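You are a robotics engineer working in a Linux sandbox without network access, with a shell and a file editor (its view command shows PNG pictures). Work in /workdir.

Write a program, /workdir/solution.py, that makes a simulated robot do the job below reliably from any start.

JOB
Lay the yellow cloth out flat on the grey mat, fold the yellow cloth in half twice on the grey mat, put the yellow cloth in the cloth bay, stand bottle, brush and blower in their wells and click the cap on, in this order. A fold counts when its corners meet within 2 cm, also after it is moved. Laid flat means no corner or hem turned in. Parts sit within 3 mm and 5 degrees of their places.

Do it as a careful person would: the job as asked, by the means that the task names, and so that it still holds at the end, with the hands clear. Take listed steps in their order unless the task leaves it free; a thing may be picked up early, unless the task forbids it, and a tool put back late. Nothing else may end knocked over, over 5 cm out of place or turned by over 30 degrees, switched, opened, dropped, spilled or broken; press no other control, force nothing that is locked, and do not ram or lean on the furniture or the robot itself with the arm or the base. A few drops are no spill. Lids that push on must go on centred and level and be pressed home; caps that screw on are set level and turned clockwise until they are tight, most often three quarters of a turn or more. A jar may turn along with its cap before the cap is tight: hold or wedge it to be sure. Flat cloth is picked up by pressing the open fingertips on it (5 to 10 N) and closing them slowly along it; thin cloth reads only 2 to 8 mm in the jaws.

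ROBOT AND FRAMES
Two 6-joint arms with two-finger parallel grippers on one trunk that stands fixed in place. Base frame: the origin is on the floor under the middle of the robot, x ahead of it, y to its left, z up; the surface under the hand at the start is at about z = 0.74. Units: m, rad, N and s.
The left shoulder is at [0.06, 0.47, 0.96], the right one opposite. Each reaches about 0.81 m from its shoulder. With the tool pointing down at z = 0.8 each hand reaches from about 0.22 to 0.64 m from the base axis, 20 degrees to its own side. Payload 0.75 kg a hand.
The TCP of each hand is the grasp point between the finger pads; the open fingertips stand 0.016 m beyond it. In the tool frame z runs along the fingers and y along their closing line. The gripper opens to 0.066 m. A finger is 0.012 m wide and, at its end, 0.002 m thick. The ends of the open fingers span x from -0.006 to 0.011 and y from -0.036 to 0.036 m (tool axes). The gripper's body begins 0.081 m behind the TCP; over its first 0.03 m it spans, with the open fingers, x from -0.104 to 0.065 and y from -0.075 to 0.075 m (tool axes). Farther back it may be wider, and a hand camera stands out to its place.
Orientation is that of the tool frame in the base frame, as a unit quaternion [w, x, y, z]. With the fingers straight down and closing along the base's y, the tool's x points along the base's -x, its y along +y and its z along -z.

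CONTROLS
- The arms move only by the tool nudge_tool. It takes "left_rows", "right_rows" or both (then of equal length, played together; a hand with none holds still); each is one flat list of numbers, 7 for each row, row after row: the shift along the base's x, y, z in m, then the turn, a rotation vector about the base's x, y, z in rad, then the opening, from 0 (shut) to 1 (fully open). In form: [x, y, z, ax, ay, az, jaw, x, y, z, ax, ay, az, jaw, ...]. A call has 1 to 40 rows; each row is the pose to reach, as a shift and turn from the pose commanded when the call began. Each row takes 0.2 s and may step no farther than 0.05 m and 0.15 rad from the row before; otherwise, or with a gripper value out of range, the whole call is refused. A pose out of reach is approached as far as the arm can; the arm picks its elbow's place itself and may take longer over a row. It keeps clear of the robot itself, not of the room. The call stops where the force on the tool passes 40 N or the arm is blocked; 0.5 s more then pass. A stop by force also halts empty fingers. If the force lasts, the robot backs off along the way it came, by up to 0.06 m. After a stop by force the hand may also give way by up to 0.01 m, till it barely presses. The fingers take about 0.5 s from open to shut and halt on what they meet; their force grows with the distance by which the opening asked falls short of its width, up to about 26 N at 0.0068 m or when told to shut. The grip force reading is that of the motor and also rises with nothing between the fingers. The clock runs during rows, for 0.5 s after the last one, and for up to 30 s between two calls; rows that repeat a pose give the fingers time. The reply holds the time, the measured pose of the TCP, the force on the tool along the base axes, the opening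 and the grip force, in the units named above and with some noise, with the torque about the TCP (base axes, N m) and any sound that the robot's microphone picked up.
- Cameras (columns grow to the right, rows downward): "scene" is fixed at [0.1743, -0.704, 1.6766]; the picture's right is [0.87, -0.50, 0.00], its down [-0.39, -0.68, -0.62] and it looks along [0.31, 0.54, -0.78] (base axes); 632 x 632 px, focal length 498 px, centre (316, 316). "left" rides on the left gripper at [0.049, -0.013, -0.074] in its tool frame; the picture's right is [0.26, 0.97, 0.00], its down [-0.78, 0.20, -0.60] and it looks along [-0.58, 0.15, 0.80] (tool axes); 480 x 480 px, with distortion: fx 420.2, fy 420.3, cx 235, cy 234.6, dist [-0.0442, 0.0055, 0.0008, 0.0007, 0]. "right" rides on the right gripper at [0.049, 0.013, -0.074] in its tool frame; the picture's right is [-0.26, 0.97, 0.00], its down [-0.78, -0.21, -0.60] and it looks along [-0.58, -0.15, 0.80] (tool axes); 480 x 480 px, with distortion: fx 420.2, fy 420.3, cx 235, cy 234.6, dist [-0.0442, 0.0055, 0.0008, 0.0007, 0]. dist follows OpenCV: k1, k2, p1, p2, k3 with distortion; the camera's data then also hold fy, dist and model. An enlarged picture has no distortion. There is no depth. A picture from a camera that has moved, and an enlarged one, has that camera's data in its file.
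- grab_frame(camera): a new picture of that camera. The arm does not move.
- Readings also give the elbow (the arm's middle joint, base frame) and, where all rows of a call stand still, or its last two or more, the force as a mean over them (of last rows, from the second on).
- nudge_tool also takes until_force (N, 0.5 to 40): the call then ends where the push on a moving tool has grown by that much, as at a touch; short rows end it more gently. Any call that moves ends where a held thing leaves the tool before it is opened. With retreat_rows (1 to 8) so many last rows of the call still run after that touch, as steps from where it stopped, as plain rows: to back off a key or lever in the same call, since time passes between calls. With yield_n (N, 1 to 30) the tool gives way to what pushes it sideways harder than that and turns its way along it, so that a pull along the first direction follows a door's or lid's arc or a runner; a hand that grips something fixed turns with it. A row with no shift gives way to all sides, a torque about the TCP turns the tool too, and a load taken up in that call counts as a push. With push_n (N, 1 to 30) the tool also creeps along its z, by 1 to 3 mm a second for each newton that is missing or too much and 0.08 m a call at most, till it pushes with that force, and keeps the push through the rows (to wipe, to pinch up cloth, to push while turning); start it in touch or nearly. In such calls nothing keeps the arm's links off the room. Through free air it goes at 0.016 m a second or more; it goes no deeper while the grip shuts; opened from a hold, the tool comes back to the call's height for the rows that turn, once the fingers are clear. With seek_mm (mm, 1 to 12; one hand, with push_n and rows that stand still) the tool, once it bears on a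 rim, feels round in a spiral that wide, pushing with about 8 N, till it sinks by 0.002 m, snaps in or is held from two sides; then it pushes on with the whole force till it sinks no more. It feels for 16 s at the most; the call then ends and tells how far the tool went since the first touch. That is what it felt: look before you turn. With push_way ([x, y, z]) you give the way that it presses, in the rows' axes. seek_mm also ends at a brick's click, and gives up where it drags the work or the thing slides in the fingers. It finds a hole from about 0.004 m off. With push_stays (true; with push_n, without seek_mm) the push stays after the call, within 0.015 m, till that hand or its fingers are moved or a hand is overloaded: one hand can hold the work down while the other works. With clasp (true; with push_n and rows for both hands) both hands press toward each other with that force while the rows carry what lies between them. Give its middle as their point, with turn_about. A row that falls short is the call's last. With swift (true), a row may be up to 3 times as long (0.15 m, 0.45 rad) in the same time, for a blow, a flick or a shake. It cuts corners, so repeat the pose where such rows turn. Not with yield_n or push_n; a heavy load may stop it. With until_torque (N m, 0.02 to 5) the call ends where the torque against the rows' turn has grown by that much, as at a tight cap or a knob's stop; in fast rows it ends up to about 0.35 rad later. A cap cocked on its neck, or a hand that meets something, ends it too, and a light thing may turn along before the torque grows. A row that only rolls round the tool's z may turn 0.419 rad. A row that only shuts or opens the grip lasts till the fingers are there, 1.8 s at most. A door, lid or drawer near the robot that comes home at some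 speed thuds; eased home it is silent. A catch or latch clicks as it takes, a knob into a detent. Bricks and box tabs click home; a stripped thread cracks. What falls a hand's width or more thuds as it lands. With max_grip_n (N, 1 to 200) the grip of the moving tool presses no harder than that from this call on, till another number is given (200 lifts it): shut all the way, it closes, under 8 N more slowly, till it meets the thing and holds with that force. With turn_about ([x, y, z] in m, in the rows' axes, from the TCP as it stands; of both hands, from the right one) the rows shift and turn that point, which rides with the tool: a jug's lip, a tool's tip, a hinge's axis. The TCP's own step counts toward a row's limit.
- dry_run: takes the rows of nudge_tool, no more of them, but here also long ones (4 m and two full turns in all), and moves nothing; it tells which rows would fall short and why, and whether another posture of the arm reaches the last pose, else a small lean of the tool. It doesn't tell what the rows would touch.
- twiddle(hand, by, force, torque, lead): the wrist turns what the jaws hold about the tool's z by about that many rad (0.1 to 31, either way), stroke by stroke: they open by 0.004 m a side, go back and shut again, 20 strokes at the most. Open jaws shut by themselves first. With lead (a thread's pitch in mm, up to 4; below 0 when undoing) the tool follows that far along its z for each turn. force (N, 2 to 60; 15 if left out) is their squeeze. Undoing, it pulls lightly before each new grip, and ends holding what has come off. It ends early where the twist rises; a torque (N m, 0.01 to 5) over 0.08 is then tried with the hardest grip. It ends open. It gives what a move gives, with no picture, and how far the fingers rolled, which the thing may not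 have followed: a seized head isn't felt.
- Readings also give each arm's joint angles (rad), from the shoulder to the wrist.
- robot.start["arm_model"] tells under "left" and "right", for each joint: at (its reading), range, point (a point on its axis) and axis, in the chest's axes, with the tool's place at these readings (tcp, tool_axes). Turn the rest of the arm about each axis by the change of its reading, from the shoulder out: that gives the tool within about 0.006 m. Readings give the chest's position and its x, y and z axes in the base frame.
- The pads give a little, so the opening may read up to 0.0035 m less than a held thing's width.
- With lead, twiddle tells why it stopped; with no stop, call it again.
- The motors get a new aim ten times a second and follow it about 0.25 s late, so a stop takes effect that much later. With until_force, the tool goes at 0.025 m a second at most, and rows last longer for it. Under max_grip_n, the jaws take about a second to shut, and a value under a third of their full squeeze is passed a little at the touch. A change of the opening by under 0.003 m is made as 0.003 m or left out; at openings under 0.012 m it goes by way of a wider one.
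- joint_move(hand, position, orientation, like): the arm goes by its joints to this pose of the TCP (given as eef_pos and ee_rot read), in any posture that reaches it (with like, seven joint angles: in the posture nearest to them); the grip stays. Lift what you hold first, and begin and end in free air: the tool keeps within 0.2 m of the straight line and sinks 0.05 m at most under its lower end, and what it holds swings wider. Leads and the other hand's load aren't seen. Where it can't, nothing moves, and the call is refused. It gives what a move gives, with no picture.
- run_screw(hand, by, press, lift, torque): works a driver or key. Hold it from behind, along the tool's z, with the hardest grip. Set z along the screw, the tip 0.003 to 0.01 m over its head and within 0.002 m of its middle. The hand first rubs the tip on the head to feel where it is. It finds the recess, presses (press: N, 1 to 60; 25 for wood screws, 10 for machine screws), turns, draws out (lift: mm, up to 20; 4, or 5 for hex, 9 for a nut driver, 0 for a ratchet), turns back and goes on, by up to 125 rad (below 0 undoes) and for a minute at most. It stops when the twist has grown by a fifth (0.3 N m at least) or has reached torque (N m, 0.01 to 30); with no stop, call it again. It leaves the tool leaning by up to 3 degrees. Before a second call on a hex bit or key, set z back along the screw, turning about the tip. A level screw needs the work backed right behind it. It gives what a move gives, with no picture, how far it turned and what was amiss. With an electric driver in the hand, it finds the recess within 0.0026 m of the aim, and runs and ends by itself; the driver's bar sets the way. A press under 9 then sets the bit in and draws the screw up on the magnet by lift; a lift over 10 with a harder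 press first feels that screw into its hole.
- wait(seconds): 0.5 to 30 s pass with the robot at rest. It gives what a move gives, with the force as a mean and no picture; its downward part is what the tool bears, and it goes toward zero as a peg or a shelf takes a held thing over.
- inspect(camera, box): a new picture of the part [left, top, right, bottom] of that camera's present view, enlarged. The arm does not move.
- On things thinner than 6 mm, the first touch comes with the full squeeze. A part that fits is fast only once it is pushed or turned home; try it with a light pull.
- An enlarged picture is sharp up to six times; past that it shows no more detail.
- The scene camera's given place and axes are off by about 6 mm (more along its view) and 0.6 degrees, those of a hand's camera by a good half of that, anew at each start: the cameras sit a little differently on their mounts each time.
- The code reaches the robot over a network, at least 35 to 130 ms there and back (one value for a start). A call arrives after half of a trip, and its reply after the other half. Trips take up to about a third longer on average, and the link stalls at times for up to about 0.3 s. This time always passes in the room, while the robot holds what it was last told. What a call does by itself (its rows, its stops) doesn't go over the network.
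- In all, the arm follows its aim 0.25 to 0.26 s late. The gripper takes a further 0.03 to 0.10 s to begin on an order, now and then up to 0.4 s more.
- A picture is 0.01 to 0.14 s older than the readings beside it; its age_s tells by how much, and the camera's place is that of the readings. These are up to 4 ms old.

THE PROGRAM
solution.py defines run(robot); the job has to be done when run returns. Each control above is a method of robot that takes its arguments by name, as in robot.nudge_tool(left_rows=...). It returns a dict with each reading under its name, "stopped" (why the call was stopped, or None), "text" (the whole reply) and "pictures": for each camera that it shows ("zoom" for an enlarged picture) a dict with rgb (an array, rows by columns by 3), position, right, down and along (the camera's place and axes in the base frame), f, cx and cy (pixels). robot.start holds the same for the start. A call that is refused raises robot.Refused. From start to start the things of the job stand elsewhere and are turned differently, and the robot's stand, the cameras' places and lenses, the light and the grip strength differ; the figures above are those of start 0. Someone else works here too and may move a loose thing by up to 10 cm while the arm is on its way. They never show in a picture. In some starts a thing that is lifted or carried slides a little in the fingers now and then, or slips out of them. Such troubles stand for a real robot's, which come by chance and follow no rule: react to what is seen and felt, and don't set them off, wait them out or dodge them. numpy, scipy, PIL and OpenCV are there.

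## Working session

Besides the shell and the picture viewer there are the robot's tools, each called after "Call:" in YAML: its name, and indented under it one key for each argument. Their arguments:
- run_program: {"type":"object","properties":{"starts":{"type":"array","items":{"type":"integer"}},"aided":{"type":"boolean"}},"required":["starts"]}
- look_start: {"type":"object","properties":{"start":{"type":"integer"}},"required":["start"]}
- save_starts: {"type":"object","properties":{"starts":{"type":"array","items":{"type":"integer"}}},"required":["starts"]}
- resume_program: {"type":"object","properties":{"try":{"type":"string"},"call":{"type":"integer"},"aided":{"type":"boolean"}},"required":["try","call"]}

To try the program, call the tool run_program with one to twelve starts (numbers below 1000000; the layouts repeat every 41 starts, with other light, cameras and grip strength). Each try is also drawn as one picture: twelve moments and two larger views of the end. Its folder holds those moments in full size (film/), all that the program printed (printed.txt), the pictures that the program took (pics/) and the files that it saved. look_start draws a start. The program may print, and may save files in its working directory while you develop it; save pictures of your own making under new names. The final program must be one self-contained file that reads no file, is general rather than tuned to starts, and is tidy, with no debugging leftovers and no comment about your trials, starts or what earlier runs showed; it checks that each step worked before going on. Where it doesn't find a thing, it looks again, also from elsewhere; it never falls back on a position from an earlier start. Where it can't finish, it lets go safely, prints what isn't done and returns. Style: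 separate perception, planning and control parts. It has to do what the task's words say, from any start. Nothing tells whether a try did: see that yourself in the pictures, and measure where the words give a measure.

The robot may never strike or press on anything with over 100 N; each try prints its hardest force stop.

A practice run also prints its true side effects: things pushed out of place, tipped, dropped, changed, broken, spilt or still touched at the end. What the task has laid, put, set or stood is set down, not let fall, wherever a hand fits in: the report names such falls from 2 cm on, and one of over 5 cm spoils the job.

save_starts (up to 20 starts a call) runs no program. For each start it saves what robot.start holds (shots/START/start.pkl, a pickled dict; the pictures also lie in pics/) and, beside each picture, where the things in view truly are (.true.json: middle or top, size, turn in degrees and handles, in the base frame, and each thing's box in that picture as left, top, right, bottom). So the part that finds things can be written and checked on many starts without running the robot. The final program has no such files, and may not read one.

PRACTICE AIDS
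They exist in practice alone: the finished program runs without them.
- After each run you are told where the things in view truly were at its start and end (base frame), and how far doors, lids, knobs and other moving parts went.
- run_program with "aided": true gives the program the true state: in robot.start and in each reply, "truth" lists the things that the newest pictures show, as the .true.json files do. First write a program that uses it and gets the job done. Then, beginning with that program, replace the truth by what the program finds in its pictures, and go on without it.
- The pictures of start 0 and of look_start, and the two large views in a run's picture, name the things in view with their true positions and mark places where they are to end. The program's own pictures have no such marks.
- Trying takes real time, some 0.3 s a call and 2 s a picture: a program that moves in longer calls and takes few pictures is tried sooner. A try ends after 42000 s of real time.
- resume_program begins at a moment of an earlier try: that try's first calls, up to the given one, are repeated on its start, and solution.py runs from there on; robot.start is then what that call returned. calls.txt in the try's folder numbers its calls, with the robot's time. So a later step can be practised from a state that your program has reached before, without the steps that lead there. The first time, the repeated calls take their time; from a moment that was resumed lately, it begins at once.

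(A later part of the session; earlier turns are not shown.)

```bash
cd /workdir; cat src/n_cloth.py
```

```text
# ======================================================================================================
# Control: the cloth
# ======================================================================================================
class ClothWork:
    """Spreads, folds and stows the cloth."""

    def __init__(self, rig):
        self.rig, self.room, self.calibration = rig, rig.room, rig.calibration
        self.middle = self.calibration.mat([0.0, 0.3, TABLE])  # where the cloth is looked for first
        self.worn, self.opposite = [], False  # where corners were last let go, and whether they were opposite ones
        self.turned = False  # whether the last lay turned the cloth over, which leaves the held hem folded on top
        self.missed = LEVEL  # where a close look last failed to show a tip
        self.views = []  # each hand's last picture for an outline
        self.held = {}  # by hand: the bearing that the held tip points to, from the bearing that the hand faces

    # ------------------------------------------------------------------------------------------ looking
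    def outline(self, hands=HANDS, distance=0.46, z=TABLE + 0.002):
        """The cloth's outline, from as many pictures as it takes to see all round it."""
        rig, views = self.rig, []
        elsewhere = [self.calibration.mat([x, y, TABLE]) for x, y in ((0, 0), (0, 0.35), (0, -0.3), (0, 0.6), (0.25, 0.35))]
        targets = {hand: self.middle - 0.03 * unit(at_height(self.middle - SHOULDER[hand], 0)) for hand in hands}
        for tries in range(8):
            views += rig.sight(targets, distance, swing=0.4 * (tries % 3 - 1) * (tries > 1))
            outline = Outline(views, self.calibration, z)
            if not outline.found and not elsewhere:
                break
            wanted = [elsewhere.pop(0)] if not outline.found else [
                gap for gap in outline.gaps() if all(norm(gap - rig.tip(hand)) > 0.12 for hand in self.held)]
            if outline.found:
                self.middle, self.views = outline.centre, list({view.camera: view for view in views}.values())
                if not wanted or tries >= 3:
                    return outline
            targets = {min(hands, key=lambda hand: norm(point - SHOULDER[hand])): point for point in wanted[::-1]}
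        raise Failed("the cloth is not to be seen")

    def close_look(self, *hands, z=TABLE + 0.004):
        return Outline([self.rig.look(hand) for hand in hands], self.calibration, z)

    def turned_in(self, square):
        """The places of the corners that an enlarged picture shows cut short."""
        rig, places, self.angles = self.rig, set(), []
        for view, place in product(self.views + [rig.look("scene")], (0, 16, 32, 48)):
            corner = square.rim[place]
            if square.lack[place] < 0.02 and top_view(view, circle(*corner[:2], 0.012, TABLE, 6), self.calibration.arm)[1].all():
                angle = Outline([rig.magnify(view, corner)], self.calibration, detail=corner).bluntness(corner)
                self.angles.append((place, view.camera, angle))
                if angle is not None and angle > (2.27 if view.camera == "scene" else 2.53):
                    places.add(place)
        return sorted(places)

    # ------------------------------------------------------------------------------------------ holding
    def holds(self):
        return {hand: Hold.of(hand, self.rig.tool(hand)) for hand in self.held}

    def grips(self, hand):
        return 0.0006 < self.rig.opening[hand] < 0.012

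    def approach(self, holds, jaws=None):
        """Bring the hands over their holds, open unless `jaws` says otherwise; an idle hand gets out of the way."""
        goals = {hand: self.rig.arm(hand).joints(hover_over(hold)) for hand, hold in holds.items()}
        goals.update({hand: resting_joints(self.room, hand) for hand in HANDS if hand not in holds and hand not in self.held})
        self.rig.travel(goals, hold=1, jaws=jaws or {hand: 1.0 for hand in holds})

    def touch(self, holds, jaws, push):
        """From the hover, set the fingertips down and press."""
        rig = self.rig
        rig.glide({hand: [hold.pose.shifted(0.016 * UP)] for hand, hold in holds.items()}, 0.08, jaws=jaws)
        rig.settle({hand: hold.pose.shifted(0.013 * UP) for hand, hold in holds.items()}, 0.002, 2)
        rig.glide({hand: [hold.pose.shifted(0.002 * UP)] for hand, hold in holds.items()}, 0.05)
        rig.grip(jaws, 3, push_n=push, push_way=[0, 0, -1])

    def pinch(self, holds, jaws, push=6.0, rows=4):
        """Press the fingertips down and close them over so many rows."""
        rig = self.rig
        self.touch(holds, jaws, push)
        for _ in range(2):
            closing = {hand: [(1e-4 * (k % 2) * UP, LEVEL, max(0, rig.jaw[hand] * (1 - (k + 1) / rows))) for k in range(rows + 2)]
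                       for hand in holds}
            if not rig.send(closing):
                break
        self.held.update({hand: 0.0 for hand in holds})

    def slide_jaws(self, stays, jaw, rows, still=1, rise=0.0, lean=0.0, **options):
        """Open or shut the jaws while one finger keeps its place: the one on the side `stays`, by hand.

        Meanwhile that finger rises by `rise`, and the hand leans towards it by `lean`."""
        rig, tracks, jaws = self.rig, {}, {}
        times = np.minimum(1, np.arange(1, rows + still + 1) / rows)
        for hand, way in stays.items():
            start, first = Hold.of(hand, rig.tool(hand)), max(rig.jaw[hand], rig.opening[hand] / JAW_SPAN)
            side = np.sign(start.pose.r[:, 1] @ way)
            pivot = start.tip + side * max(first * JAW_SPAN, 0.003) / 2 * start.pose.r[:, 1]
            tracks[hand], jaws[hand] = [], first + times * (jaw - first)
            for t, opening in zip(times, jaws[hand] * JAW_SPAN):
                hold = start.at(start.tip, start.lean + lean * t ** 2 * way)
                hold = hold.at(pivot + t ** 2 * rise * UP - side * max(opening, 0.003) / 2 * hold.pose.r[:, 1])
                tracks[hand].append(rig.arm(hand).joints(hold.pose, rig.joints[hand]))
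            if any(q is None for q in tracks[hand]):
                raise Failed("the cloth is out of reach")
        return rig.play({hand: np.array(track) for hand, track in tracks.items()}, jaws, **options)

    def pinch_tips(self, tips, turn=0.0):
        """Pinch tips of the cloth, after a close look at each; a pinch that comes up empty is tried wider."""
        rig = self.rig
        joints = rig.joints if self.held else None
        plans = {hand: plan_tip_pinch(self.room, hand, tip, turn, joints) for hand, tip in tips.items()}
        if None in plans.values():
            raise Failed("a corner is out of reach")
        holds = {hand: plan[0] for hand, plan in plans.items()}
        self.approach(holds)
        for hand, tip in tips.items():
            close = Outline([rig.look(hand)], self.calibration)
            near = [other for other in (close.tips if close.found else []) if norm(other.point - tip.point) < 0.025]
            if near:
                shift = min(near, key=lambda other: norm(other.point - tip.point) - 0.01 * other.score).point - tip.point
                moved = holds[hand].at(holds[hand].tip + shift)
                holds[hand] = moved if rig.arm(hand).joints(moved.pose) is not None else holds[hand]
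            elif (not close.found or norm(close.points - tip.point).min() > 0.035) and norm(tip.point - self.missed) > 0.02:
                self.missed = tip.point
                raise Failed("the corner is no longer there")
        self.pinch(holds, {hand: tip.opening / JAW_SPAN for hand, tip in tips.items()})
        again = {hand: hold.at(hold.tip - 0.011 * tips[hand].out) for hand, hold in holds.items() if not self.grips(hand)}
        if again:
            rig.withdraw(again, 0.02)
            self.pinch(again, {hand: tips[hand].opening / JAW_SPAN + 0.12 for hand in again}, 8.0)
        if not all(self.grips(hand) for hand in holds):
            raise Failed("a pinch came up empty")
        self.held.update({hand: bearing(tip.out) - holds[hand].facing for hand, tip in tips.items()})

    def carry(self, stages, speed=0.14):
        """Move the holding hands through stages; fails if the cloth leaves one of them."""
        rig = self.rig
        poses = plan_carry(self.room, rig.joints, stages)
        for _ in range(3):
            stopped = rig.glide(poses, speed)
            if not all(self.grips(hand) for hand in poses):
                raise Failed("the cloth slipped out")
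            if not stopped:
                return
            reached = np.sum([[rig.tool(hand).gap(pose)[0] for pose in way] for hand, way in poses.items()], 0).argmin()
            poses = {hand: way[min(reached + 1, len(way) - 1):] for hand, way in poses.items()}
        raise Failed("the hands were stopped: " + stopped)

    def lay(self, ends, way, length, travel, trail, fullness=1.6, speed=0.11):
        """Lift the cloth clear, and lay it along `way` until the hands are at `ends`."""
        for less in np.arange(0, 0.12, 0.015):
            stages = lay_stages(ends, way, length, travel - less, trail, fullness)
            if can_hold(self.room, stages[0]):
                break
        rising = blend(self.holds(), stages[0], 0.15)
        self.carry([{hand: hold.at(at_height(hold.tip, stages[0][hand].tip[2])) for hand, hold in rising.items()}, stages[0]])
        self.rig.wait(0.8)
        self.carry(stages[1:], speed)

    def release(self, jaw, away=None):
        """Open the holding hands, each moving `away` meanwhile, and draw them back along their fingers."""
        rig, hands = self.rig, list(self.held)
        self.held = {}
        if away:
            rig.shift({hand: [away[hand]] for hand in hands}, 0.03, {hand: jaw for hand in hands})
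        else:
            rig.grip({hand: jaw for hand in hands}, 2)
        rig.withdraw(hands)

    def put_down(self):
        """After a failure: lower what is still held to the table, and let go."""
        empty = {hand: self.held.pop(hand) for hand in list(self.held) if not self.grips(hand)}
        if empty:
            self.rig.grip({hand: 0.5 for hand in empty})
            self.rig.withdraw(empty)
        if len(self.held) == 1:
            self.rig.rest(*(hand for hand in HANDS if hand not in self.held))
        holds = self.holds()
        if holds:
            middle = np.mean([hold.tip for hold in holds.values()], 0)
            height = middle[2] - TABLE
            goal = np.array([self.calibration.mat.p[0] - 0.08, 0.0 if len(holds) == 2 else -0.1 * SIDE[next(iter(holds))], 0.0])
            shift = at_height(goal - middle, 0) * min(1.0, height / 0.1) if height > 0.03 else LEVEL
            self.carry([{hand: hold.at(at_height(hold.tip + shift, TABLE + 0.012)) for hand, hold in holds.items()}])
            self.worn = [self.rig.tip(hand) for hand in holds]
            self.release(0.6)

    # ---------------------------------------------------------------------------------------- spreading
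    def span(self):
        return norm(self.rig.tip("left") - self.rig.tip("right"))

    def corner_holds(self, middle, way, span, height):
        """Holds for two corners that lead the cloth along `way`, each hand turned as its corner would have it."""
        holds = {}
        for hand, hold in self.holds().items():
            tip = at_height(middle - SIDE[hand] * span / 2 * LEFTWARD, TABLE + height)
            facing = hold.facing + wrap(bearing(way - SIDE[hand] * LEFTWARD) - hold.facing - self.held[hand])
            home = bearing(tip - SHOULDER[hand])
            holds[hand] = Hold(tip, np.clip(facing, home - 2.2, home + 2.2))
        return holds

    def take_from_heap(self, outline):
        """Draw the likeliest corner out to the right, and take the end of the hem that trails from it as well."""
        rig, mat = self.rig, self.calibration.mat
        hand, tip = first_corner(self.room, outline, self.worn)
        self.pinch_tips({hand: tip})
        place = np.array([mat.p[0] - 0.07, -0.03, TABLE])
        if hand == "left":
            self.drag("left", place + 0.012 * UP, 0.1)
            self.release(0.6)
            self.middle = place + 0.12 * LEFTWARD
            self.pinch_tips({"right": self.outline(["left"], 0.4).tip_near(place - 0.02 * LEFTWARD)})
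        for hang in (True,) if self.worn else (False, True):
            self.drag("right", place - (0.17 if hang else 0.07) * LEFTWARD + 0.07 * UP, 0.07, 0.5 * LEFTWARD, hang)
            self.middle = at_height(rig.tip("right") + 0.17 * LEFTWARD, TABLE)
            outline = self.outline(["left"], 0.42)
            tip = second_corner(self.room, outline, rig.tip("right"), rig.joints, hang)
            if tip is not None:
                self.pinch_tips({"left": tip})
                return outline
        raise Failed("no second corner is in reach")

    def drag(self, hand, goal, lift, lean=LEVEL, hang=False):
        """Lift a held tip and draw it to the goal, where it points to the right. With `hang`, the cloth first hangs from it."""
        hold = self.holds()[hand]
        home = bearing(goal - SHOULDER[hand])
        end = Hold(goal, np.clip(hold.facing + wrap(-np.pi / 2 - hold.facing - self.held[hand]), home - 1.9, home + 1.9), lean)
        if hang:
            self.lay({hand: end}, -LEFTWARD, 0.29, 0.36, 0.0, speed=0.16)
        else:
            ways = [hold.towards(end, t) for t in (0.25, 0.7)]
            self.carry([{hand: way.at(at_height(way.tip, TABLE + lift))} for way in ways] + [{hand: end}])

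    def stretch(self, middle, way):
        """Draw the two held corners apart until the cloth between them is taut. Gives their distance."""
        self.carry([self.corner_holds(middle, way, max(0.2, min(self.span(), 0.27)), 0.1)])
        for _ in range(10):
            before = self.span()
            self.rig.grip({"left": 0.0}, 10, push_n=3, push_way=[0, 1, 0])
            if not all(self.grips(hand) for hand in HANDS):
                raise Failed("the cloth slipped out")
            if self.span() < before + 0.006 or self.span() > 0.35:
                break
        return self.span()

    def spread_once(self, outline, square):
        """Take two corners, let the cloth hang from them, and lay it down again, with each face up in turn.

        What is turned under comes on top when the cloth is turned over, and there it unrolls as it trails."""
        if square is not None:
            candidates = side_candidates(outline, square, self.worn, self.turned)
        elif self.opposite:
            candidates = apex_candidates(outline, self.worn)
        elif not self.worn or Sheet(outline).excess(CLOTH_SIDE, STRIP_WIDTH) < 0.03:
            candidates = []  # an untouched heap, or doubled cloth that would stay so between two hands
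        else:
            candidates = edge_candidates(outline, self.worn, self.turned)
        tips, self.opposite = choose_pair(self.room, candidates), False
< truncated lines 254-297 >
...nder at its trailing end."""
        self.stroke(plan_drag(self.room, outline, square, middle))
        self.worn, self.middle = [point + middle - square.pose.p for point in self.worn], middle

    def unskew(self, outline, square, skew):
        self.stroke(plan_unskew(self.room, outline, square, skew))

    def on_mat(self, points):
        return np.abs(self.calibration.mat.inv()(points)[:, :2]).max() < MAT_HALF + 0.003

    def spread(self, deadline):
        """Lay the cloth and tidy it, again and again, until it is flat on the mat. Gives its outline."""
        draws, unskews, way, laid_skew, curled = 0, 0, 1, None, 0
        while self.rig.clock < deadline:
            outline = self.outline()
            trusted = -unit(np.mean(self.worn, 0) - outline.centre) if self.worn and not draws else way * AHEAD
            square = Square(outline, trusted) if outline.area > 0.62 * CLOTH_SIDE ** 2 else None
            square = square if square is not None and square.support > 0.3 else None
            faults = square.faults(0.008 + 0.0007 * draws) if square else []
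            curls = self.turned_in(square) if square and square.support > 0.6 and not self.turned and curled < 2 else []
            faults += curls
            try:
                if (square is None or self.turned or square.support < 0.42 or curls and draws >= 2
                        or faults and square.lack.max() > (0.07, 0.05, 0.035, 0.02, 0)[min(draws, 4)]):
                    draws, unskews, way, laid_skew, curled = 0, 0, 1, None, curled + bool(curls and draws)
                    self.spread_once(outline, square)
                    continue
                laid_skew = square.skew if laid_skew is None else laid_skew
                excess = square.skew + np.clip(0.8 * laid_skew, -0.0175, 0.0175)  # some of the skew comes back in folding
                if faults or (not draws and square.lack.max() > 0.006) or (draws < 6 and not self.on_mat(outline.points)):
                    worst = square.rim[max(faults, key=lambda place: square.lack[place])] if faults and draws else LEVEL
                    goals = {way: draw_goal(self.room, square, way, 0.01 + 2 * square.lack.max()) for way in (1, -1)}
                    way = 1 if worst[0] < square.pose.p[0] else -1
                    way = way if way * (goals[way] - square.pose.p)[0] > 0.012 else -way
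                    draws += 1
                    self.draw(outline, square, goals[way])
                elif abs(excess) > 0.016 and unskews < 2:
                    unskews += 1
                    self.unskew(outline, square, excess + 0.019 * np.sign(excess))
                else:
                    return outline
            except Failed as trouble:
                print("spreading:", trouble)
                self.put_down()
        raise Failed("the cloth does not lie flat")

    # ------------------------------------------------------------------------------------------ folding
    def fold_first(self, outline):
        """Pinch the cloth at the middles of its left and right edges, lift it, turn it, and lay both halves down together.

        The strip then points at the robot, with its fold on the right."""
        sheet = Sheet(outline)
        near_right, far_right, far_left, near_left = sheet.corners
        edges = {"left": (near_left + far_left) / 2 + 0.003 * sheet.ahead, "right": (near_right + far_right) / 2}
        points = {hand: edge + SIDE[hand] * 0.011 * sheet.across for hand, edge in edges.items()}
        holds = plan_fold_pinches(self.room, points, np.pi / 2)
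        self.approach(holds)
        if self.close_look(*HANDS).overlap(outline) < 0.4:
            raise Failed("the cloth is no longer there")
        self.pinch(holds, {hand: 0.55 for hand in HANDS})
        self.rig.shift({hand: [0.012 * UP] for hand in HANDS}, 0.02)
        if not all(self.grips(hand) for hand in holds):
            raise Failed("a pinch came up empty")
        crease, turn = strip_place(self.room), wrap(np.pi - bearing(points["left"] - points["right"]))
        ends = {hand: Hold(crease + SIDE[hand] * self.span() / 2 * AHEAD + 0.008 * UP, hold.facing + turn) for hand, hold in holds.items()}
        self.lay(ends, -LEFTWARD, 0.142, 0.175, 0.45, 1.8)
        self.release(0.2, {hand: -0.004 * LEFTWARD for hand in HANDS})
        self.middle = crease + 0.065 * LEFTWARD

    def scoop(self, hand, scoop, skim):
        """From the hover, feel for the mat, skim over it in under the edge, and shut the upper finger on the cloth."""
        rig, floor = self.rig, 0.0
        rig.glide({hand: [scoop.pose(-0.016, 0.012)]}, 0.08)
        for _ in range(2):
            aim = floor - 0.003
            rig.glide({hand: [scoop.pose(-0.016, aim)]}, 0.04)
            floor = rig.tip(hand)[2] - scoop.pose(0, 0)(TIP)[2]
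            if floor > aim + 0.0015:
                break
        for depth in (-0.013, scoop.depth / 2, scoop.depth):
            rig.glide({hand: [scoop.pose(depth, floor + skim + 0.25 * max(0, depth - 0.008))]}, 0.03)
        if self.slide_jaws({hand: -scoop.inward}, 0.0, 4, still=2, rise=0.003):
            rig.grip({hand: 0.0}, 2)
        self.held[hand] = 0.0

    def clamp_corner(self, strip):
        """Clamp both layers of the strip's open near corner with the left hand. Gives the scoop, and where the corner is.

        They lie too flat for that, so the right hand first gathers them into an arch."""
        rig, way, across, corner = self.rig, strip.ahead, strip.across, strip.corners[3]
        spare = np.clip(2 * (strip.sides[3] - STRIP_WIDTH), 0, 0.012)  # how far one layer may lie short of the other
        for look in (True, False):
            scoop = plan_scoop(self.room, "left", corner + 0.029 * way, -across, way, 0.03 + spare, 0.014 + spare)
            helper = Hold(scoop.edge - (0.027 + scoop.depth) * across, bearing(across), 0.45 * across)
            if look:
                rig.travel({"left": rig.arm("left").joints(scoop.hover), "right": rig.arm("right").joints(hover_over(helper))},
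                           hold=1, jaws={"left": scoop.opening / JAW_SPAN, "right": 1.0})
                corner = self.close_look("right").corner(corner, -way, across)
                if corner is None:
                    raise Failed("the cloth is no longer there")
        self.touch({"right": helper}, {"right": 0.76}, 6.0)
        rig.grip({"right": 0.545}, 3)
        self.scoop("left", scoop, 0.001)
        rig.shift({"right": [0.006 * UP]}, 0.03)
        rig.grip({"right": 1.0})
        rig.withdraw(["right"])
        if not self.grips("left"):
            raise Failed("a clamp came up empty")
        self.v = dict(first=corner - strip.corners[3])
        return scoop, (corner + strip.corners[3]) / 2

    def fold_second(self, outline):
        """Turn the strip's near end over on to its far end, with a clamp on each side."""
        rig, strip = self.rig, Sheet(outline)
        way, across = strip.ahead, strip.across
        goal = outline.corner(strip.corners[2], way, across)
        goal = strip.corners[2] if goal is None else goal
        left, corner = self.clamp_corner(strip)
        tail = at_height(corner - rig.tip("left"), 0)
        right = Scoop(strip.corners[0] + 0.024 * way, across, way, 0.036, 0.03, slant=0.0)
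        self.pinch_edge("right", right.edge, across, right.opening / JAW_SPAN)
        apart = (rig.tip("left") - rig.tip("right")) @ across
        rig.glide({"left": [rig.tool("left").shifted(0.008 * UP + 0.004 * across)],
                   "right": [plan_lean_over(self.room, "right", rig.tip("right") + 0.012 * UP - self.taut * across, right)]}, 0.06)
        far = at_height(goal + (tail @ way + self.beyond) * way - (tail @ across - self.wider) * across, TABLE + self.high)
        line = rig.tip("right") - rig.tip("left")
        for back in np.arange(0, 0.04, 0.012):
            tips = {"left": far - back * way}
            tips["right"] = at_height(tips["left"] + (line @ across + 0.002) * across - (line @ way) * way, TABLE + 0.022)
            joints = {hand: rig.arm(hand).joints(rig.tool(hand).shifted(-back * way), rig.joints[hand]) for hand in HANDS}
            flips = {hand: joints[hand] is not None and plan_flip(self.room, hand, joints[hand], tips[hand], scoop)
                     for hand, scoop in zip(HANDS, (left, right))}
            if all(flips.values()):
                break
        else:
            raise Failed("the strip's far end is out of reach")
        self.v.update(back=back, tail=tail @ np.column_stack([way, across]), apart=apart, goal=goal - strip.corners[2])
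        if back:
            rig.shift({hand: [-back * way] for hand in HANDS}, 0.05)
        rig.glide({hand: poses[:13] for hand, poses in flips.items()}, 0.1)
        moved = self.creep(outline, goal, strip, back)
        for share in (1, 0.6, 0.3, 0):
            lasts = {hand: [pose.shifted(share * moved) for pose in poses[13:]] for hand, poses in flips.items()}
            if all(straight_path(rig.arm(hand), rig.joints[hand], poses) is not None for hand, poses in lasts.items()):
                break
        self.v.update(share=share * 0.001)
        rig.glide(lasts, 0.06)
        rig.settle({hand: poses[-1] for hand, poses in lasts.items()}, 0.0015, 2)
        if not all(self.grips(hand) for hand in HANDS):
            raise Failed("the cloth slipped out")
        self.let_out(left, right)
        self.middle = strip.centre + CLOTH_SIDE / 4 * way

    def creep(self, outline, corner, strip, back):
        """How much more than usual the strip's far corner has crept since the outline was seen, but for being drawn back."""
        view, way, across = self.rig.look("left"), strip.ahead, strip.across
        edge, drawn = corner - 0.055 * across, (back + 0.008) * way
        offsets = outline.offset(edge, way, 0.035), Outline([view], self.calibration, TABLE + 0.004).offset(edge - drawn, way, 0.035)
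        aside = side_offset(view, corner - drawn, way, across)
        return (0 if None in offsets else offsets[1] - offsets[0]) * way + (0 if aside is None else aside + 0.006) * across

    def let_out(self, left, right):
        """Let the folded side go first, then the corners."""
        self.slip_out("right", right, 0.022)
        self.slip_out("left", left, 0.004)
        self.rig.shift({hand: [0.028 * UP + share * left.inward for share in (0, -0.01, -0.02)] for hand in HANDS}, 0.06)
        self.rig.withdraw(HANDS, 0.03)

    def slip_out(self, hand, scoop, rise):
        """Open a clamp a little, and draw it out sideways."""
        del self.held[hand]
        self.slide_jaws({hand: -scoop.inward}, 0.25, 3)
        self.rig.shift({hand: [rise * UP - (scoop.depth + 0.016) * unit(at_height(self.rig.tool(hand).r[:, 2], 0))]}, 0.04)

    def pinch_edge(self, hand, edge, inward, jaw):
        """Press one fingertip on the cloth and keep it there, while the other pushes the edge against it."""
        rig = self.rig
        for push in (6.0, 5.0, 7.0):
            self.approach({hand: plan_edge_pinch(self.room, hand, edge, inward, jaw * JAW_SPAN)})
            offset = self.close_look(hand, z=TABLE + 0.008).offset(edge, -inward, 0.012)
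            if offset is None:
                raise Failed("the cloth is no longer there")
            self.touch({hand: plan_edge_pinch(self.room, hand, edge - offset * inward, inward, jaw * JAW_SPAN)}, {hand: jaw}, push)
            self.slide_jaws({hand: inward}, 0.0, 7, still=2, lean=0.2)
            if self.grips(hand):
                self.held[hand] = 0.0
                return
            rig.shift({hand: [0.006 * UP]}, 0.03, {hand: max(0.3, rig.opening[hand] / JAW_SPAN)})
            rig.withdraw([hand], 0.04)
        raise Failed("a pinch came up empty")

    # ------------------------------------------------------------------------------------------ stowing
    def clamp_square(self, square):
        """Clamp all layers of the folded cloth at its right edge, while the left hand holds it down if it can."""
        rig, edge = self.rig, (square.corners[0] + square.corners[1]) / 2
        scoop = plan_scoop(self.room, "right", edge, square.across, square.ahead, 0.048, 0.026)
        points = [edge + across * square.across - back * square.ahead for back in (0, 0.025, 0.05) for across in (0.11, 0.13)]
        pin = plan_pin(self.room, "left", points, -0.3 * square.across)
        aside = rig.arm("left").joints(hover_over(pin)) if pin else resting_joints(self.room, "left")
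        rig.travel({"right": rig.arm("right").joints(scoop.hover), "left": aside}, hold=1, jaws={"right": scoop.opening / JAW_SPAN, "left": 0.0})
        if self.close_look("right").offset(edge, -square.across, 0.04) is None:
            raise Failed("the cloth is no longer there")
        if pin:
            self.touch({"left": pin}, {"left": 0.0}, 5.0)
        for skim in (self.skim, -0.001, -0.002):
            if "right" in self.held:
                self.slip_out("right", scoop, 0.0)
                rig.glide({"right": [scoop.hover]}, 0.06, jaws={"right": scoop.opening / JAW_SPAN})
            self.scoop("right", scoop, skim)
            if 0.0025 < rig.opening["right"] < 0.006:  # the thickness of four layers
                break
        if pin:
            rig.withdraw(["left"], 0.08)
        if not self.grips("right"):
            raise Failed("a clamp came up empty")

    def stow(self, outline):
        """Take the folded cloth by its right edge, and draw it over the case's wall into the bay."""
        case, square = self.room.case, Sheet(outline)
        self.clamp_square(square)
        hold = self.holds()["right"]
        end = Hold(case.p, hold.facing + wrap(bearing(case.r[:, 1]) - bearing(square.across)))
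        top, last = CASE_TOP + self.low, -0.044
        way = ((0.15, top, 0.7), (0.06, top, 0.7), (0.01, CASE_TOP + 0.03, 0.6), (last + 0.015, CASE_TOP + 0.005, 0.5), (last, BAY_FLOOR + 0.012, 0.4))
        self.carry([{"right": hold.at(hold.tip - 0.03 * square.across + 0.02 * UP)}]
                   + [{"right": end.at(case([-0.003, y, z]), lean * case.r[:, 1])} for y, z, lean in way], 0.08)
        self.release(0.35, {"right": -0.006 * case.r[:, 1] + 0.004 * UP})
        self.middle = case([0, 0, TABLE])

    def take_back(self, outline):
        """Lift cloth that has come to lie badly on the case, and lay it on the mat."""
        case = self.room.case
        point = case(at_height(np.clip(case.inv()(outline.centre), -0.06, 0.06), BAY_FLOOR + 0.002))
        plan = plan_pinch(self.room, "right", point, 0.0, 1.6)
        if plan is None:
            raise Failed("the cloth is out of reach")
        self.approach({"right": plan[0]})
        self.pinch({"right": plan[0]}, {"right": 0.7})
        if not self.grips("right"):
            raise Failed("a pinch came up empty")
        self.drag("right", cloth_place(self.room, -1) + 0.012 * UP - 0.06 * LEFTWARD, 0.0, hang=True)
        self.release(0.6)
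        self.middle = cloth_place(self.room, -1)
```

```bash
cd /workdir; cat dev/devrun.py; sed -n 252,300p src/n_cloth.py; cat src/q_job.py
```

```text
"""logging harness around src"""
import sys,time,traceback; sys.path.insert(0,'/workdir/dev')
from exp import *
import lib
class Log:
    def __init__(s,robot):
        s.robot=robot; s.truth={}; s.L=[]; s.t0=time.time(); s.f=open('log.txt','w'); s.g=open('trace.txt','w'); s.clock=0; s.n=0; s.stage='start'; s.rig=None; s.events=[]
        s.note(robot.start)
        for n in ('nudge_tool','wait','grab_frame','inspect'):
            def wrapf(f):
                def g(**k):
                    r=f(**k); s.n+=1; s.note(r); s.trace(k,r); return r
                return g
            setattr(robot,n,wrapf(getattr(robot,n)))
        look=Rig.look
        def look2(rig,cam,box=None):
            v=look(rig,cam,box); s.L.append(dict(v=v,stage=s.stage,n=s.n,clock=s.clock,truth=dict(s.truth))); return v
        Rig.look=look2
    def note(s,r):
        s.clock=r.get('clock',s.clock)
        for t in r.get('truth') or []: s.truth[t['name']]=t
        if r.get('stopped'): s.p('STOP',r['stopped'])
        for k in r:
            if 'sound' in k or 'hear' in k: s.p('SOUND',k,r[k])
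        if any(x in r.get('text','') for x in ('click','thud','sound','heard')): s.p('TEXT',[l for l in r['text'].split('\n') if any(x in l for x in ('click','thud','sound','heard'))],[k for k in r if not k.startswith(('left','right'))])
    def trace(s,k,r):
        if 'left_wrist_force' in r: print(s.n,'%.1f'%s.clock,{a:(len(b)//7 if a.endswith('rows') else b) for a,b in k.items()},*[(h[0],r3(r[h+'_eef_pos']),[round(x) for x in r[h+'_wrist_force']],r[h+'_opening']) for h in HANDS],r.get('stopped') or '',file=s.g,flush=True)
    def p(s,*a): print('[%d %.0f]'%(s.n,s.clock),' '.join(map(str,a)).replace('np.float64','').replace('np.True_','True').replace('np.False_','False'),file=s.f,flush=True)
    def P(s,*a): s.p(*a); print('[%.0f]'%s.clock,*a)
    def mine(s,p): return s.rig.calibration.case(np.array(p)-np.r_[s.bay,0])
    def cloth(s):
        t=s.truth['yellow cloth']; return s.mine(t['own_corners']),t['lies_open']
    def wrap(s,cls,name,after=None,before=None):
        f=getattr(cls,name)
        def g(self,*a,**k):
            if before: before(self,*a,**k)
            try: r=f(self,*a,**k)
            except Exception as e: s.p(name,'raised',repr(e)); raise
            if after: after(self,r,*a,**k)
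            return r
        setattr(cls,name,g)
    def zoom(s,c,r=.3):
        v=s.scene; px=v.project(c); h=min(r*v.focal[0]/norm(c-v.pose.p),315); px=np.clip(px,h,631-h)
        return s.rig.look('scene',[px[0]-h,px[1]-h,px[0]+h,px[1]+h])
    def save(s):
        out=[]
        for e in s.L:
            d=e['v'].__dict__.copy(); d['pose']=(d['pose'].p,d['pose'].r); d['read']=(d['read'].p,d['read'].r); d['rgb']=cv2.imencode('.png',d['rgb'])[1].tobytes()
            out.append({**{k:v for k,v in e.items() if k!='v'},'view':d})
        cal=s.rig.calibration; lf=s.rig.room.leaflet
        pickle.dump(dict(L=out,cal=(cal.rough,cal.errors,cal.covariance),bay=getattr(s,'bay',None),events=s.events,leaflet=(lf.p,lf.r)),open('dev.pkl','wb'))
        print('real',round(time.time()-s.t0))
def load_dev(run):
    D=pickle.load(open(f'/workdir/runs/{run}/dev.pkl','rb'))
    cal=Calibration(D['cal'][0][:3],D['cal'][0][3:]); cal.adopt(D['cal'][1]); cal.covariance=D['cal'][2]; D['cal']=cal
    for e in D['L']:
        v=View.__new__(View); v.__dict__.update(e['view']); v.pose=Pose(*v.pose); v.read=Pose(*v.read); v.rgb=cv2.imdecode(np.frombuffer(v.rgb,np.uint8),1); e['v']=v
    D['mine']=lambda p: cal.case(np.array(p)-np.r_[D['bay'],0])
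    return D
def dev_start(d,rig,parts=True):
    d.rig=rig; d.bay=np.array(d.truth['cloth bay']['top'][:2]); d.views=views=survey(rig); cal=rig.calibration
    d.scene=[v for v in views if v.camera=='scene'][0]; lf=rig.room.leaflet
    d.p('doubt',[round(cal.doubt(h,cal.mat([0,.1*-SIDE[h],.78]))*1000,1) for h in HANDS],len(views),len(cal.sightings),'leaflet',r3(cal.mat.inv()(lf.p)),round(np.degrees(bearing(lf.r[:,0]))))
    if parts: true_parts(d)
def true_shape(C):
    """side lengths, skew in degrees, heights"""
    K=C[np.argsort([bearing(c-C.mean(0)) for c in C])]; D=norm((K[:2]-K[2:])[:,:2])
    return 'sides',r3(norm((K-np.roll(K,-1,0))[:,:2])),'skew %.1f'%np.degrees((D[0]-D[1])/CLOTH_SIDE/2**.5),'z',r3(K[:,2]-TABLE),'at',r3(C.mean(0)[:2])
def watch_cloth(d):
    def state(): C,o=d.cloth(); return r3(C),o
    def held(w): 
        C=d.cloth()[0]; return {h[0]:(int(norm(C-w.rig.tip(h)).argmin()),r3(norm(C-w.rig.tip(h)).min()),r3(w.rig.tip(h)),w.rig.opening[h]) for h in w.held}
    d.held=held
    def after_outline(w,o,*a,**k):
        C,op=d.cloth(); d.events.append(dict(kind='outline',stage=d.stage,n=d.n,points=o.points,known=o.known,centre=o.centre,area=o.area,C=C,open=op,tips=[(t.index,t.point,t.out,t.angles) for t in o.tips]))
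        if d.stage=='spread' and o.area>.7*CLOTH_SIDE**2: d.p('outline area %.2f'%(o.area/CLOTH_SIDE**2),'open',op,*true_shape(C))
        else: d.p('outline area %.2f'%(o.area/CLOTH_SIDE**2),state(),[(round(t.score,2),int(norm(C-t.point).argmin()),r3(norm((C-t.point)[:,:2]).min())) for t in o.tips if t.score>.2])
        if d.stage!='spread':
            sh=Sheet(o); d.p('   sheet',r3(sh.sides),'ragged',r3(sh.ragged),'blunt',r3(sh.blunt))
    d.wrap(ClothWork,'outline',after_outline)
    d.wrap(Square,'faults',lambda q,r,a:d.p('   square support %.2f skew %.1f'%(q.support,np.degrees(q.skew)),'corners',r3(q.lack[::16]),'faults',{int(k):r3(q.lack[k]) for k in r}))
    d.wrap(ClothWork,'pinch',lambda w,r,*a,**k:d.p('pinched',held(w),state()),lambda w,holds,jaws,*a,**k:d.p('pinch',{h[0]:(r3(x.tip),round(x.facing,2),round(norm(x.lean),2),jaws[h]) for h,x in holds.items()}))
    d.wrap(ClothWork,'carry',lambda w,r,*a,**k:d.p('carried',held(w),state()))
    d.wrap(ClothWork,'stretch',lambda w,r,*a,**k:d.p('stretched',r3(r),held(w)))
    d.wrap(ClothWork,'release',lambda w,r,*a,**k:d.p('released',state()))
    def laid(w,r,*a,**k): d.p('ACT spread_once',{a:round(float(b),3) for a,b in getattr(w,'v',{}).items() if np.ndim(b)==0}); w.v={}
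    d.wrap(ClothWork,'spread_once',laid)
    d.wrap(ClothWork,'draw',lambda w,r,o,q,m:d.p('ACT draw',r3((m-q.pose.p)[:2])))
    d.wrap(ClothWork,'unskew',lambda w,r,o,q,s:d.p('ACT unskew %.1f'%np.degrees(s)))
    d.wrap(ClothWork,'stroke',None,lambda w,S:d.p('stroke',{h[0]:(r3(a.tip[:2]),r3(b.tip[:2]),round(norm(a.lean),2)) for h,(a,b) in S.items()}))
    d.wrap(ClothWork,'pinch_edge',lambda w,r,*a,**k:d.p('pinched',held(w),state()),lambda w,*a:d.p('pinch edge',state()))
    d.wrap(ClothWork,'scoop',lambda w,r,h,s,k:(d.p('scooped',h,r3(w.rig.tip(h)),w.rig.opening[h],state()),w.rig.look(h)))
    def hang(rig,r,*a,**k):
        if d.work.held: d.p('hang',held(d.work),state()); d.zoom(np.mean([rig.tip(h) for h in d.work.held],0)-.1*UP,.27)
    d.wrap(Rig,'wait',hang)
def misses(C):
    D=norm(C[:,None]-C[None]); return r3(D[np.triu_indices(4,1)])

def dev_resume(d,rig,run):
    """take the calibration of an earlier try"""
    d.rig=rig
    if isinstance(run,int): cal=load_cal(run); d.bay=cal.bay; pic=pickle.load(open(f'/workdir/dev/cal_{run}.pkl','rb'))[4]; lf=None
    else: D=load_dev(run); cal=D['cal']; d.bay=D['bay']; lf=Pose(*D['leaflet']); pic=pickle.load(open(f'/workdir/shots/{int(run.split("start")[1])}/start.pkl','rb'))['pictures']['scene']
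    rig.calibration=cal; rig.room=Room(cal); d.scene=rig.view('scene',pic)
    for h in HANDS:
        if d.robot.start[h+'_grasp_force']>5: rig.jaw[h]=0.
    if lf is not None: rig.room.leaflet,rig.room.leaflet_half=lf,LEAFLET_HALF+.02
    rig.look('scene'); true_parts(d)
    if not isinstance(run,int): cal.grey=mat_grey([e['v'] for e in D['L'] if e['stage']=='start'][:12],cal)
def watch_parts(d):
    def true(n):
        t=d.truth.get(FULL[n]); 
        return (d.mine(t['centre']),round(t['tilt'],1)) if t else (np.zeros(3),None)
    def err(part): c,tilt=true(part.name); return 'err',(np.round((part.middle-c)*1e4)/10).tolist(),'tilt',tilt,'seen',round(np.degrees(np.arccos(np.clip(part.axis[2],-1,1))),1)
    d.perr=err
    def case_err(w):
        t=d.truth['cloth bay']; c=d.mine(t['top']); return r3((w.room.case.p-c)[:2]),r3((c-w.calibration.case.p)[:2])
    d.wrap(PartWork,'examine',lambda w,r,n:d.p('examined',n,r3(w.calibration.case.inv()(r.middle)[:2]),*err(r)))
    d.wrap(PartWork,'search',lambda w,r,n:d.P('searched',n,*err(r)))
    d.wrap(PartWork,'pick',lambda w,r,g:d.p('picked',g.part.name,'pitch',g.pitch,'opening',w.rig.opening['right'],w.rig.reply['right_grasp_force'],'held',r3(w.held.p)))
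    d.wrap(PartWork,'look_in_hand',lambda w,r,p,lifted=True:d.p('in hand' if lifted else 'gripped','case',case_err(w),(np.round(w.held.p*1e4)/10).tolist(),*err(Part(p.name,w.rig.tool('right')@w.held))))
    d.wrap(PartWork,'let_go',lambda w,r,g:d.p('let go',g.part.name,r3(w.calibration.case.inv()(w.room.parts[g.part.name].pose.p))))
    d.wrap(PartWork,'sits',lambda w,r,n,*a:d.P('sits',n,r,'true',(np.round((true(n)[0]-seat_of(w.room,n).middle)*1e4)/10).tolist(),true(n)[1]))
    d.wrap(PartWork,'find_case',lambda w,r:d.p('case',case_err(w)))
    d.wrap(PartWork,'press_cap'); d.wrap(PartWork,'sink'); d.wrap(PartWork,'set_aside')
            candidates = edge_candidates(outline, self.worn, self.turned)
        tips, self.opposite = choose_pair(self.room, candidates), False
        if tips is None:
            self.turned = False
            outline = self.take_from_heap(outline)
        else:
            self.pinch_tips(tips, edge_turn(tips))
        left, right = (self.rig.tip(hand) for hand in HANDS)
        out = AHEAD * (1 if np.cross(left - right, outline.centre - right)[2] > 0 else -1)
        middle = cloth_place(self.room, -1)
        span = 0.305 - sum(0.014 if tip.square else 0.022 for tip in (tips or {}).values())
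        if square is None or tips is None or self.span() < span - 0.02:
            span = self.stretch(np.array([middle[0], -0.02, 0]), out) - 0.008
            if span > 0.33:
                self.carry([self.corner_holds(np.array([middle[0], -0.02, 0]) + 0.04 * out, out, span, 0.012)])
                self.worn, self.opposite = [self.rig.tip(hand) - 0.015 * SIDE[hand] * LEFTWARD for hand in HANDS], True
                self.turned = False
                self.release(0.6)
                return
        self.turned = not self.turned
        way = -out if self.turned else out
        self.v = dict(flip=self.turned, away=way[0] > 0, span=span, **{hand[0]: tips is not None and tips[hand].square for hand in HANDS})
        for end, travel in lay_places(self.room, way):
            ends = self.corner_holds(end, out, span - 0.006, 0.016 if self.turned else 0.006)
            if can_hold(self.room, ends):
                break
        self.lay(ends, way, 0.275 if self.turned else 0.285, travel, 0.3 * (way[0] < 0), 1.25, 0.15)
        self.worn = [end.tip + 0.01 * unit(way - SIDE[hand] * LEFTWARD) for hand, end in ends.items()]
        self.release(0.5)
        self.middle = at_height(end - 0.14 * way, TABLE)

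    def stroke(self, strokes):
        """Press the shut fingertips down and slide them along."""
        rig = self.rig
        firsts, shut = {hand: first for hand, (first, _) in strokes.items()}, {hand: 0.0 for hand in strokes}
        self.approach(firsts, shut)
        self.touch(firsts, shut, 5.0)
        for _ in range(3):
            rig.glide({hand: [last.at(at_height(last.tip, rig.tip(hand)[2])).pose] for hand, (_, last) in strokes.items()},
                      0.05, push_n=5.0, push_way=[0, 0, -1])
            if all(norm((rig.tip(hand) - last.tip)[:2]) < 0.002 for hand, (_, last) in strokes.items()):
                break
        rig.glide({hand: [rig.tool(hand).shifted(0.015 * UP), hover_over(last)] for hand, (_, last) in strokes.items()}, 0.1)

    def draw(self, outline, square, middle):
        """Draw the cloth over the mat. That pulls out its pleats, and unrolls what is turned under at its trailing end."""
        self.stroke(plan_drag(self.room, outline, square, middle))
        self.worn, self.middle = [point + middle - square.pose.p for point in self.worn], middle

# ======================================================================================================
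# The job
# ======================================================================================================
class Job:
    """The steps in their order. Each begins with a look at what the one before has left."""
    CLOTH_TIME = 1500  # s; after that the cloth is given up
    REFOLD_TIME = 1000  # s; after that a doubtful fold is let stand

    def __init__(self, robot):
        self.rig = Rig(robot)
        self.cloth = self.parts = None
        self.stage = 0  # of the cloth: 0 not folded, 1 folded once, 2 folded twice, 3 brought to the bay
        self.doubts = []
        self.undone = ["lay the cloth flat, fold it twice and put it in the bay"] + [
            f"stand the {name} in its well" for name in WELLS] + ["click the cap on"]

    def check_fold(self, outline, deep, what):
        """Fails unless the cloth has the outline of an even fold; late in the job, a fair one will do."""
        excess = Sheet(outline).excess(deep, STRIP_WIDTH)
        if excess > (0.018 if self.rig.clock < self.REFOLD_TIME else 0.06):
            self.stage = 0
            raise Failed(f"{what} is uneven")
        self.doubts += [f"{what} may be uneven"] * bool(excess > 0.018)

    def advance_cloth(self):
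        """The cloth's next step. Gives whether it is seen folded in the bay."""
        cloth, room = self.cloth, self.rig.room
        if self.stage == 0:
            self.doubts = []
            cloth.fold_first(cloth.spread(self.CLOTH_TIME))
        elif self.stage == 1:
            outline = cloth.outline(distance=0.38)
            self.check_fold(outline, CLOTH_SIDE - 0.003, "the first fold")
            cloth.fold_second(outline)
        elif self.stage == 2:
            self.parts.find_case()
            outline = cloth.outline(distance=0.3)
            self.check_fold(outline, STRIP_WIDTH + 0.002, "the second fold")
            cloth.stow(outline)
        else:
            self.parts.find_case()
            outline = cloth.outline(["right"], 0.3, BAY_FLOOR + 0.004)
            reach = np.abs(room.case.inv()(outline.points[outline.known])[:, :2]).max()
            if reach < BAY_HALF + 0.006 and Sheet(outline).excess(STRIP_WIDTH + 0.002, STRIP_WIDTH) < 0.03:
                return True
            self.stage = 0
            cloth.take_back(outline)
            raise Failed("it did not lie well in the bay")
        self.stage += 1
        return False

    def pack_cloth(self):
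        """A step that fails is tried again; cloth that is not as that step needs it is spread anew."""
        failures = 0
        while True:
            try:
                if self.advance_cloth():
                    break
                failures = 0
            except Failed as trouble:
                print("the cloth:", trouble)
                self.cloth.put_down()
                failures += 1
                if self.rig.clock > self.CLOTH_TIME or failures > 8:
                    raise
                self.stage = self.stage if failures < 4 else 0
        self.rig.room.bay_filled = True

    def do(self):
        self.parts = PartWork(self.rig, survey(self.rig))
        self.cloth = ClothWork(self.rig)
        self.parts.clear_the_way()
        self.pack_cloth()
        self.undone.pop(0)
        for name in PROFILES:
            self.parts.seat(name)
            self.undone.pop(0)

    def stand_clear(self):
        """Set down what is still held, and take the hands away."""
        for step in ([self.cloth.put_down, lambda: self.rig.rest(*HANDS)] if self.cloth else []):
            try:
                step()
            except (Failed, self.rig.robot.Refused) as trouble:
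                print("standing clear:", trouble)


def run(robot):
    job = Job(robot)
    try:
        job.do()
    except (Failed, robot.Refused) as trouble:
        print("Stopped:", trouble)
    job.stand_clear()
    print("; ".join(["Not done: " + ", ".join(job.undone) if job.undone else "Done"] + job.doubts))
```

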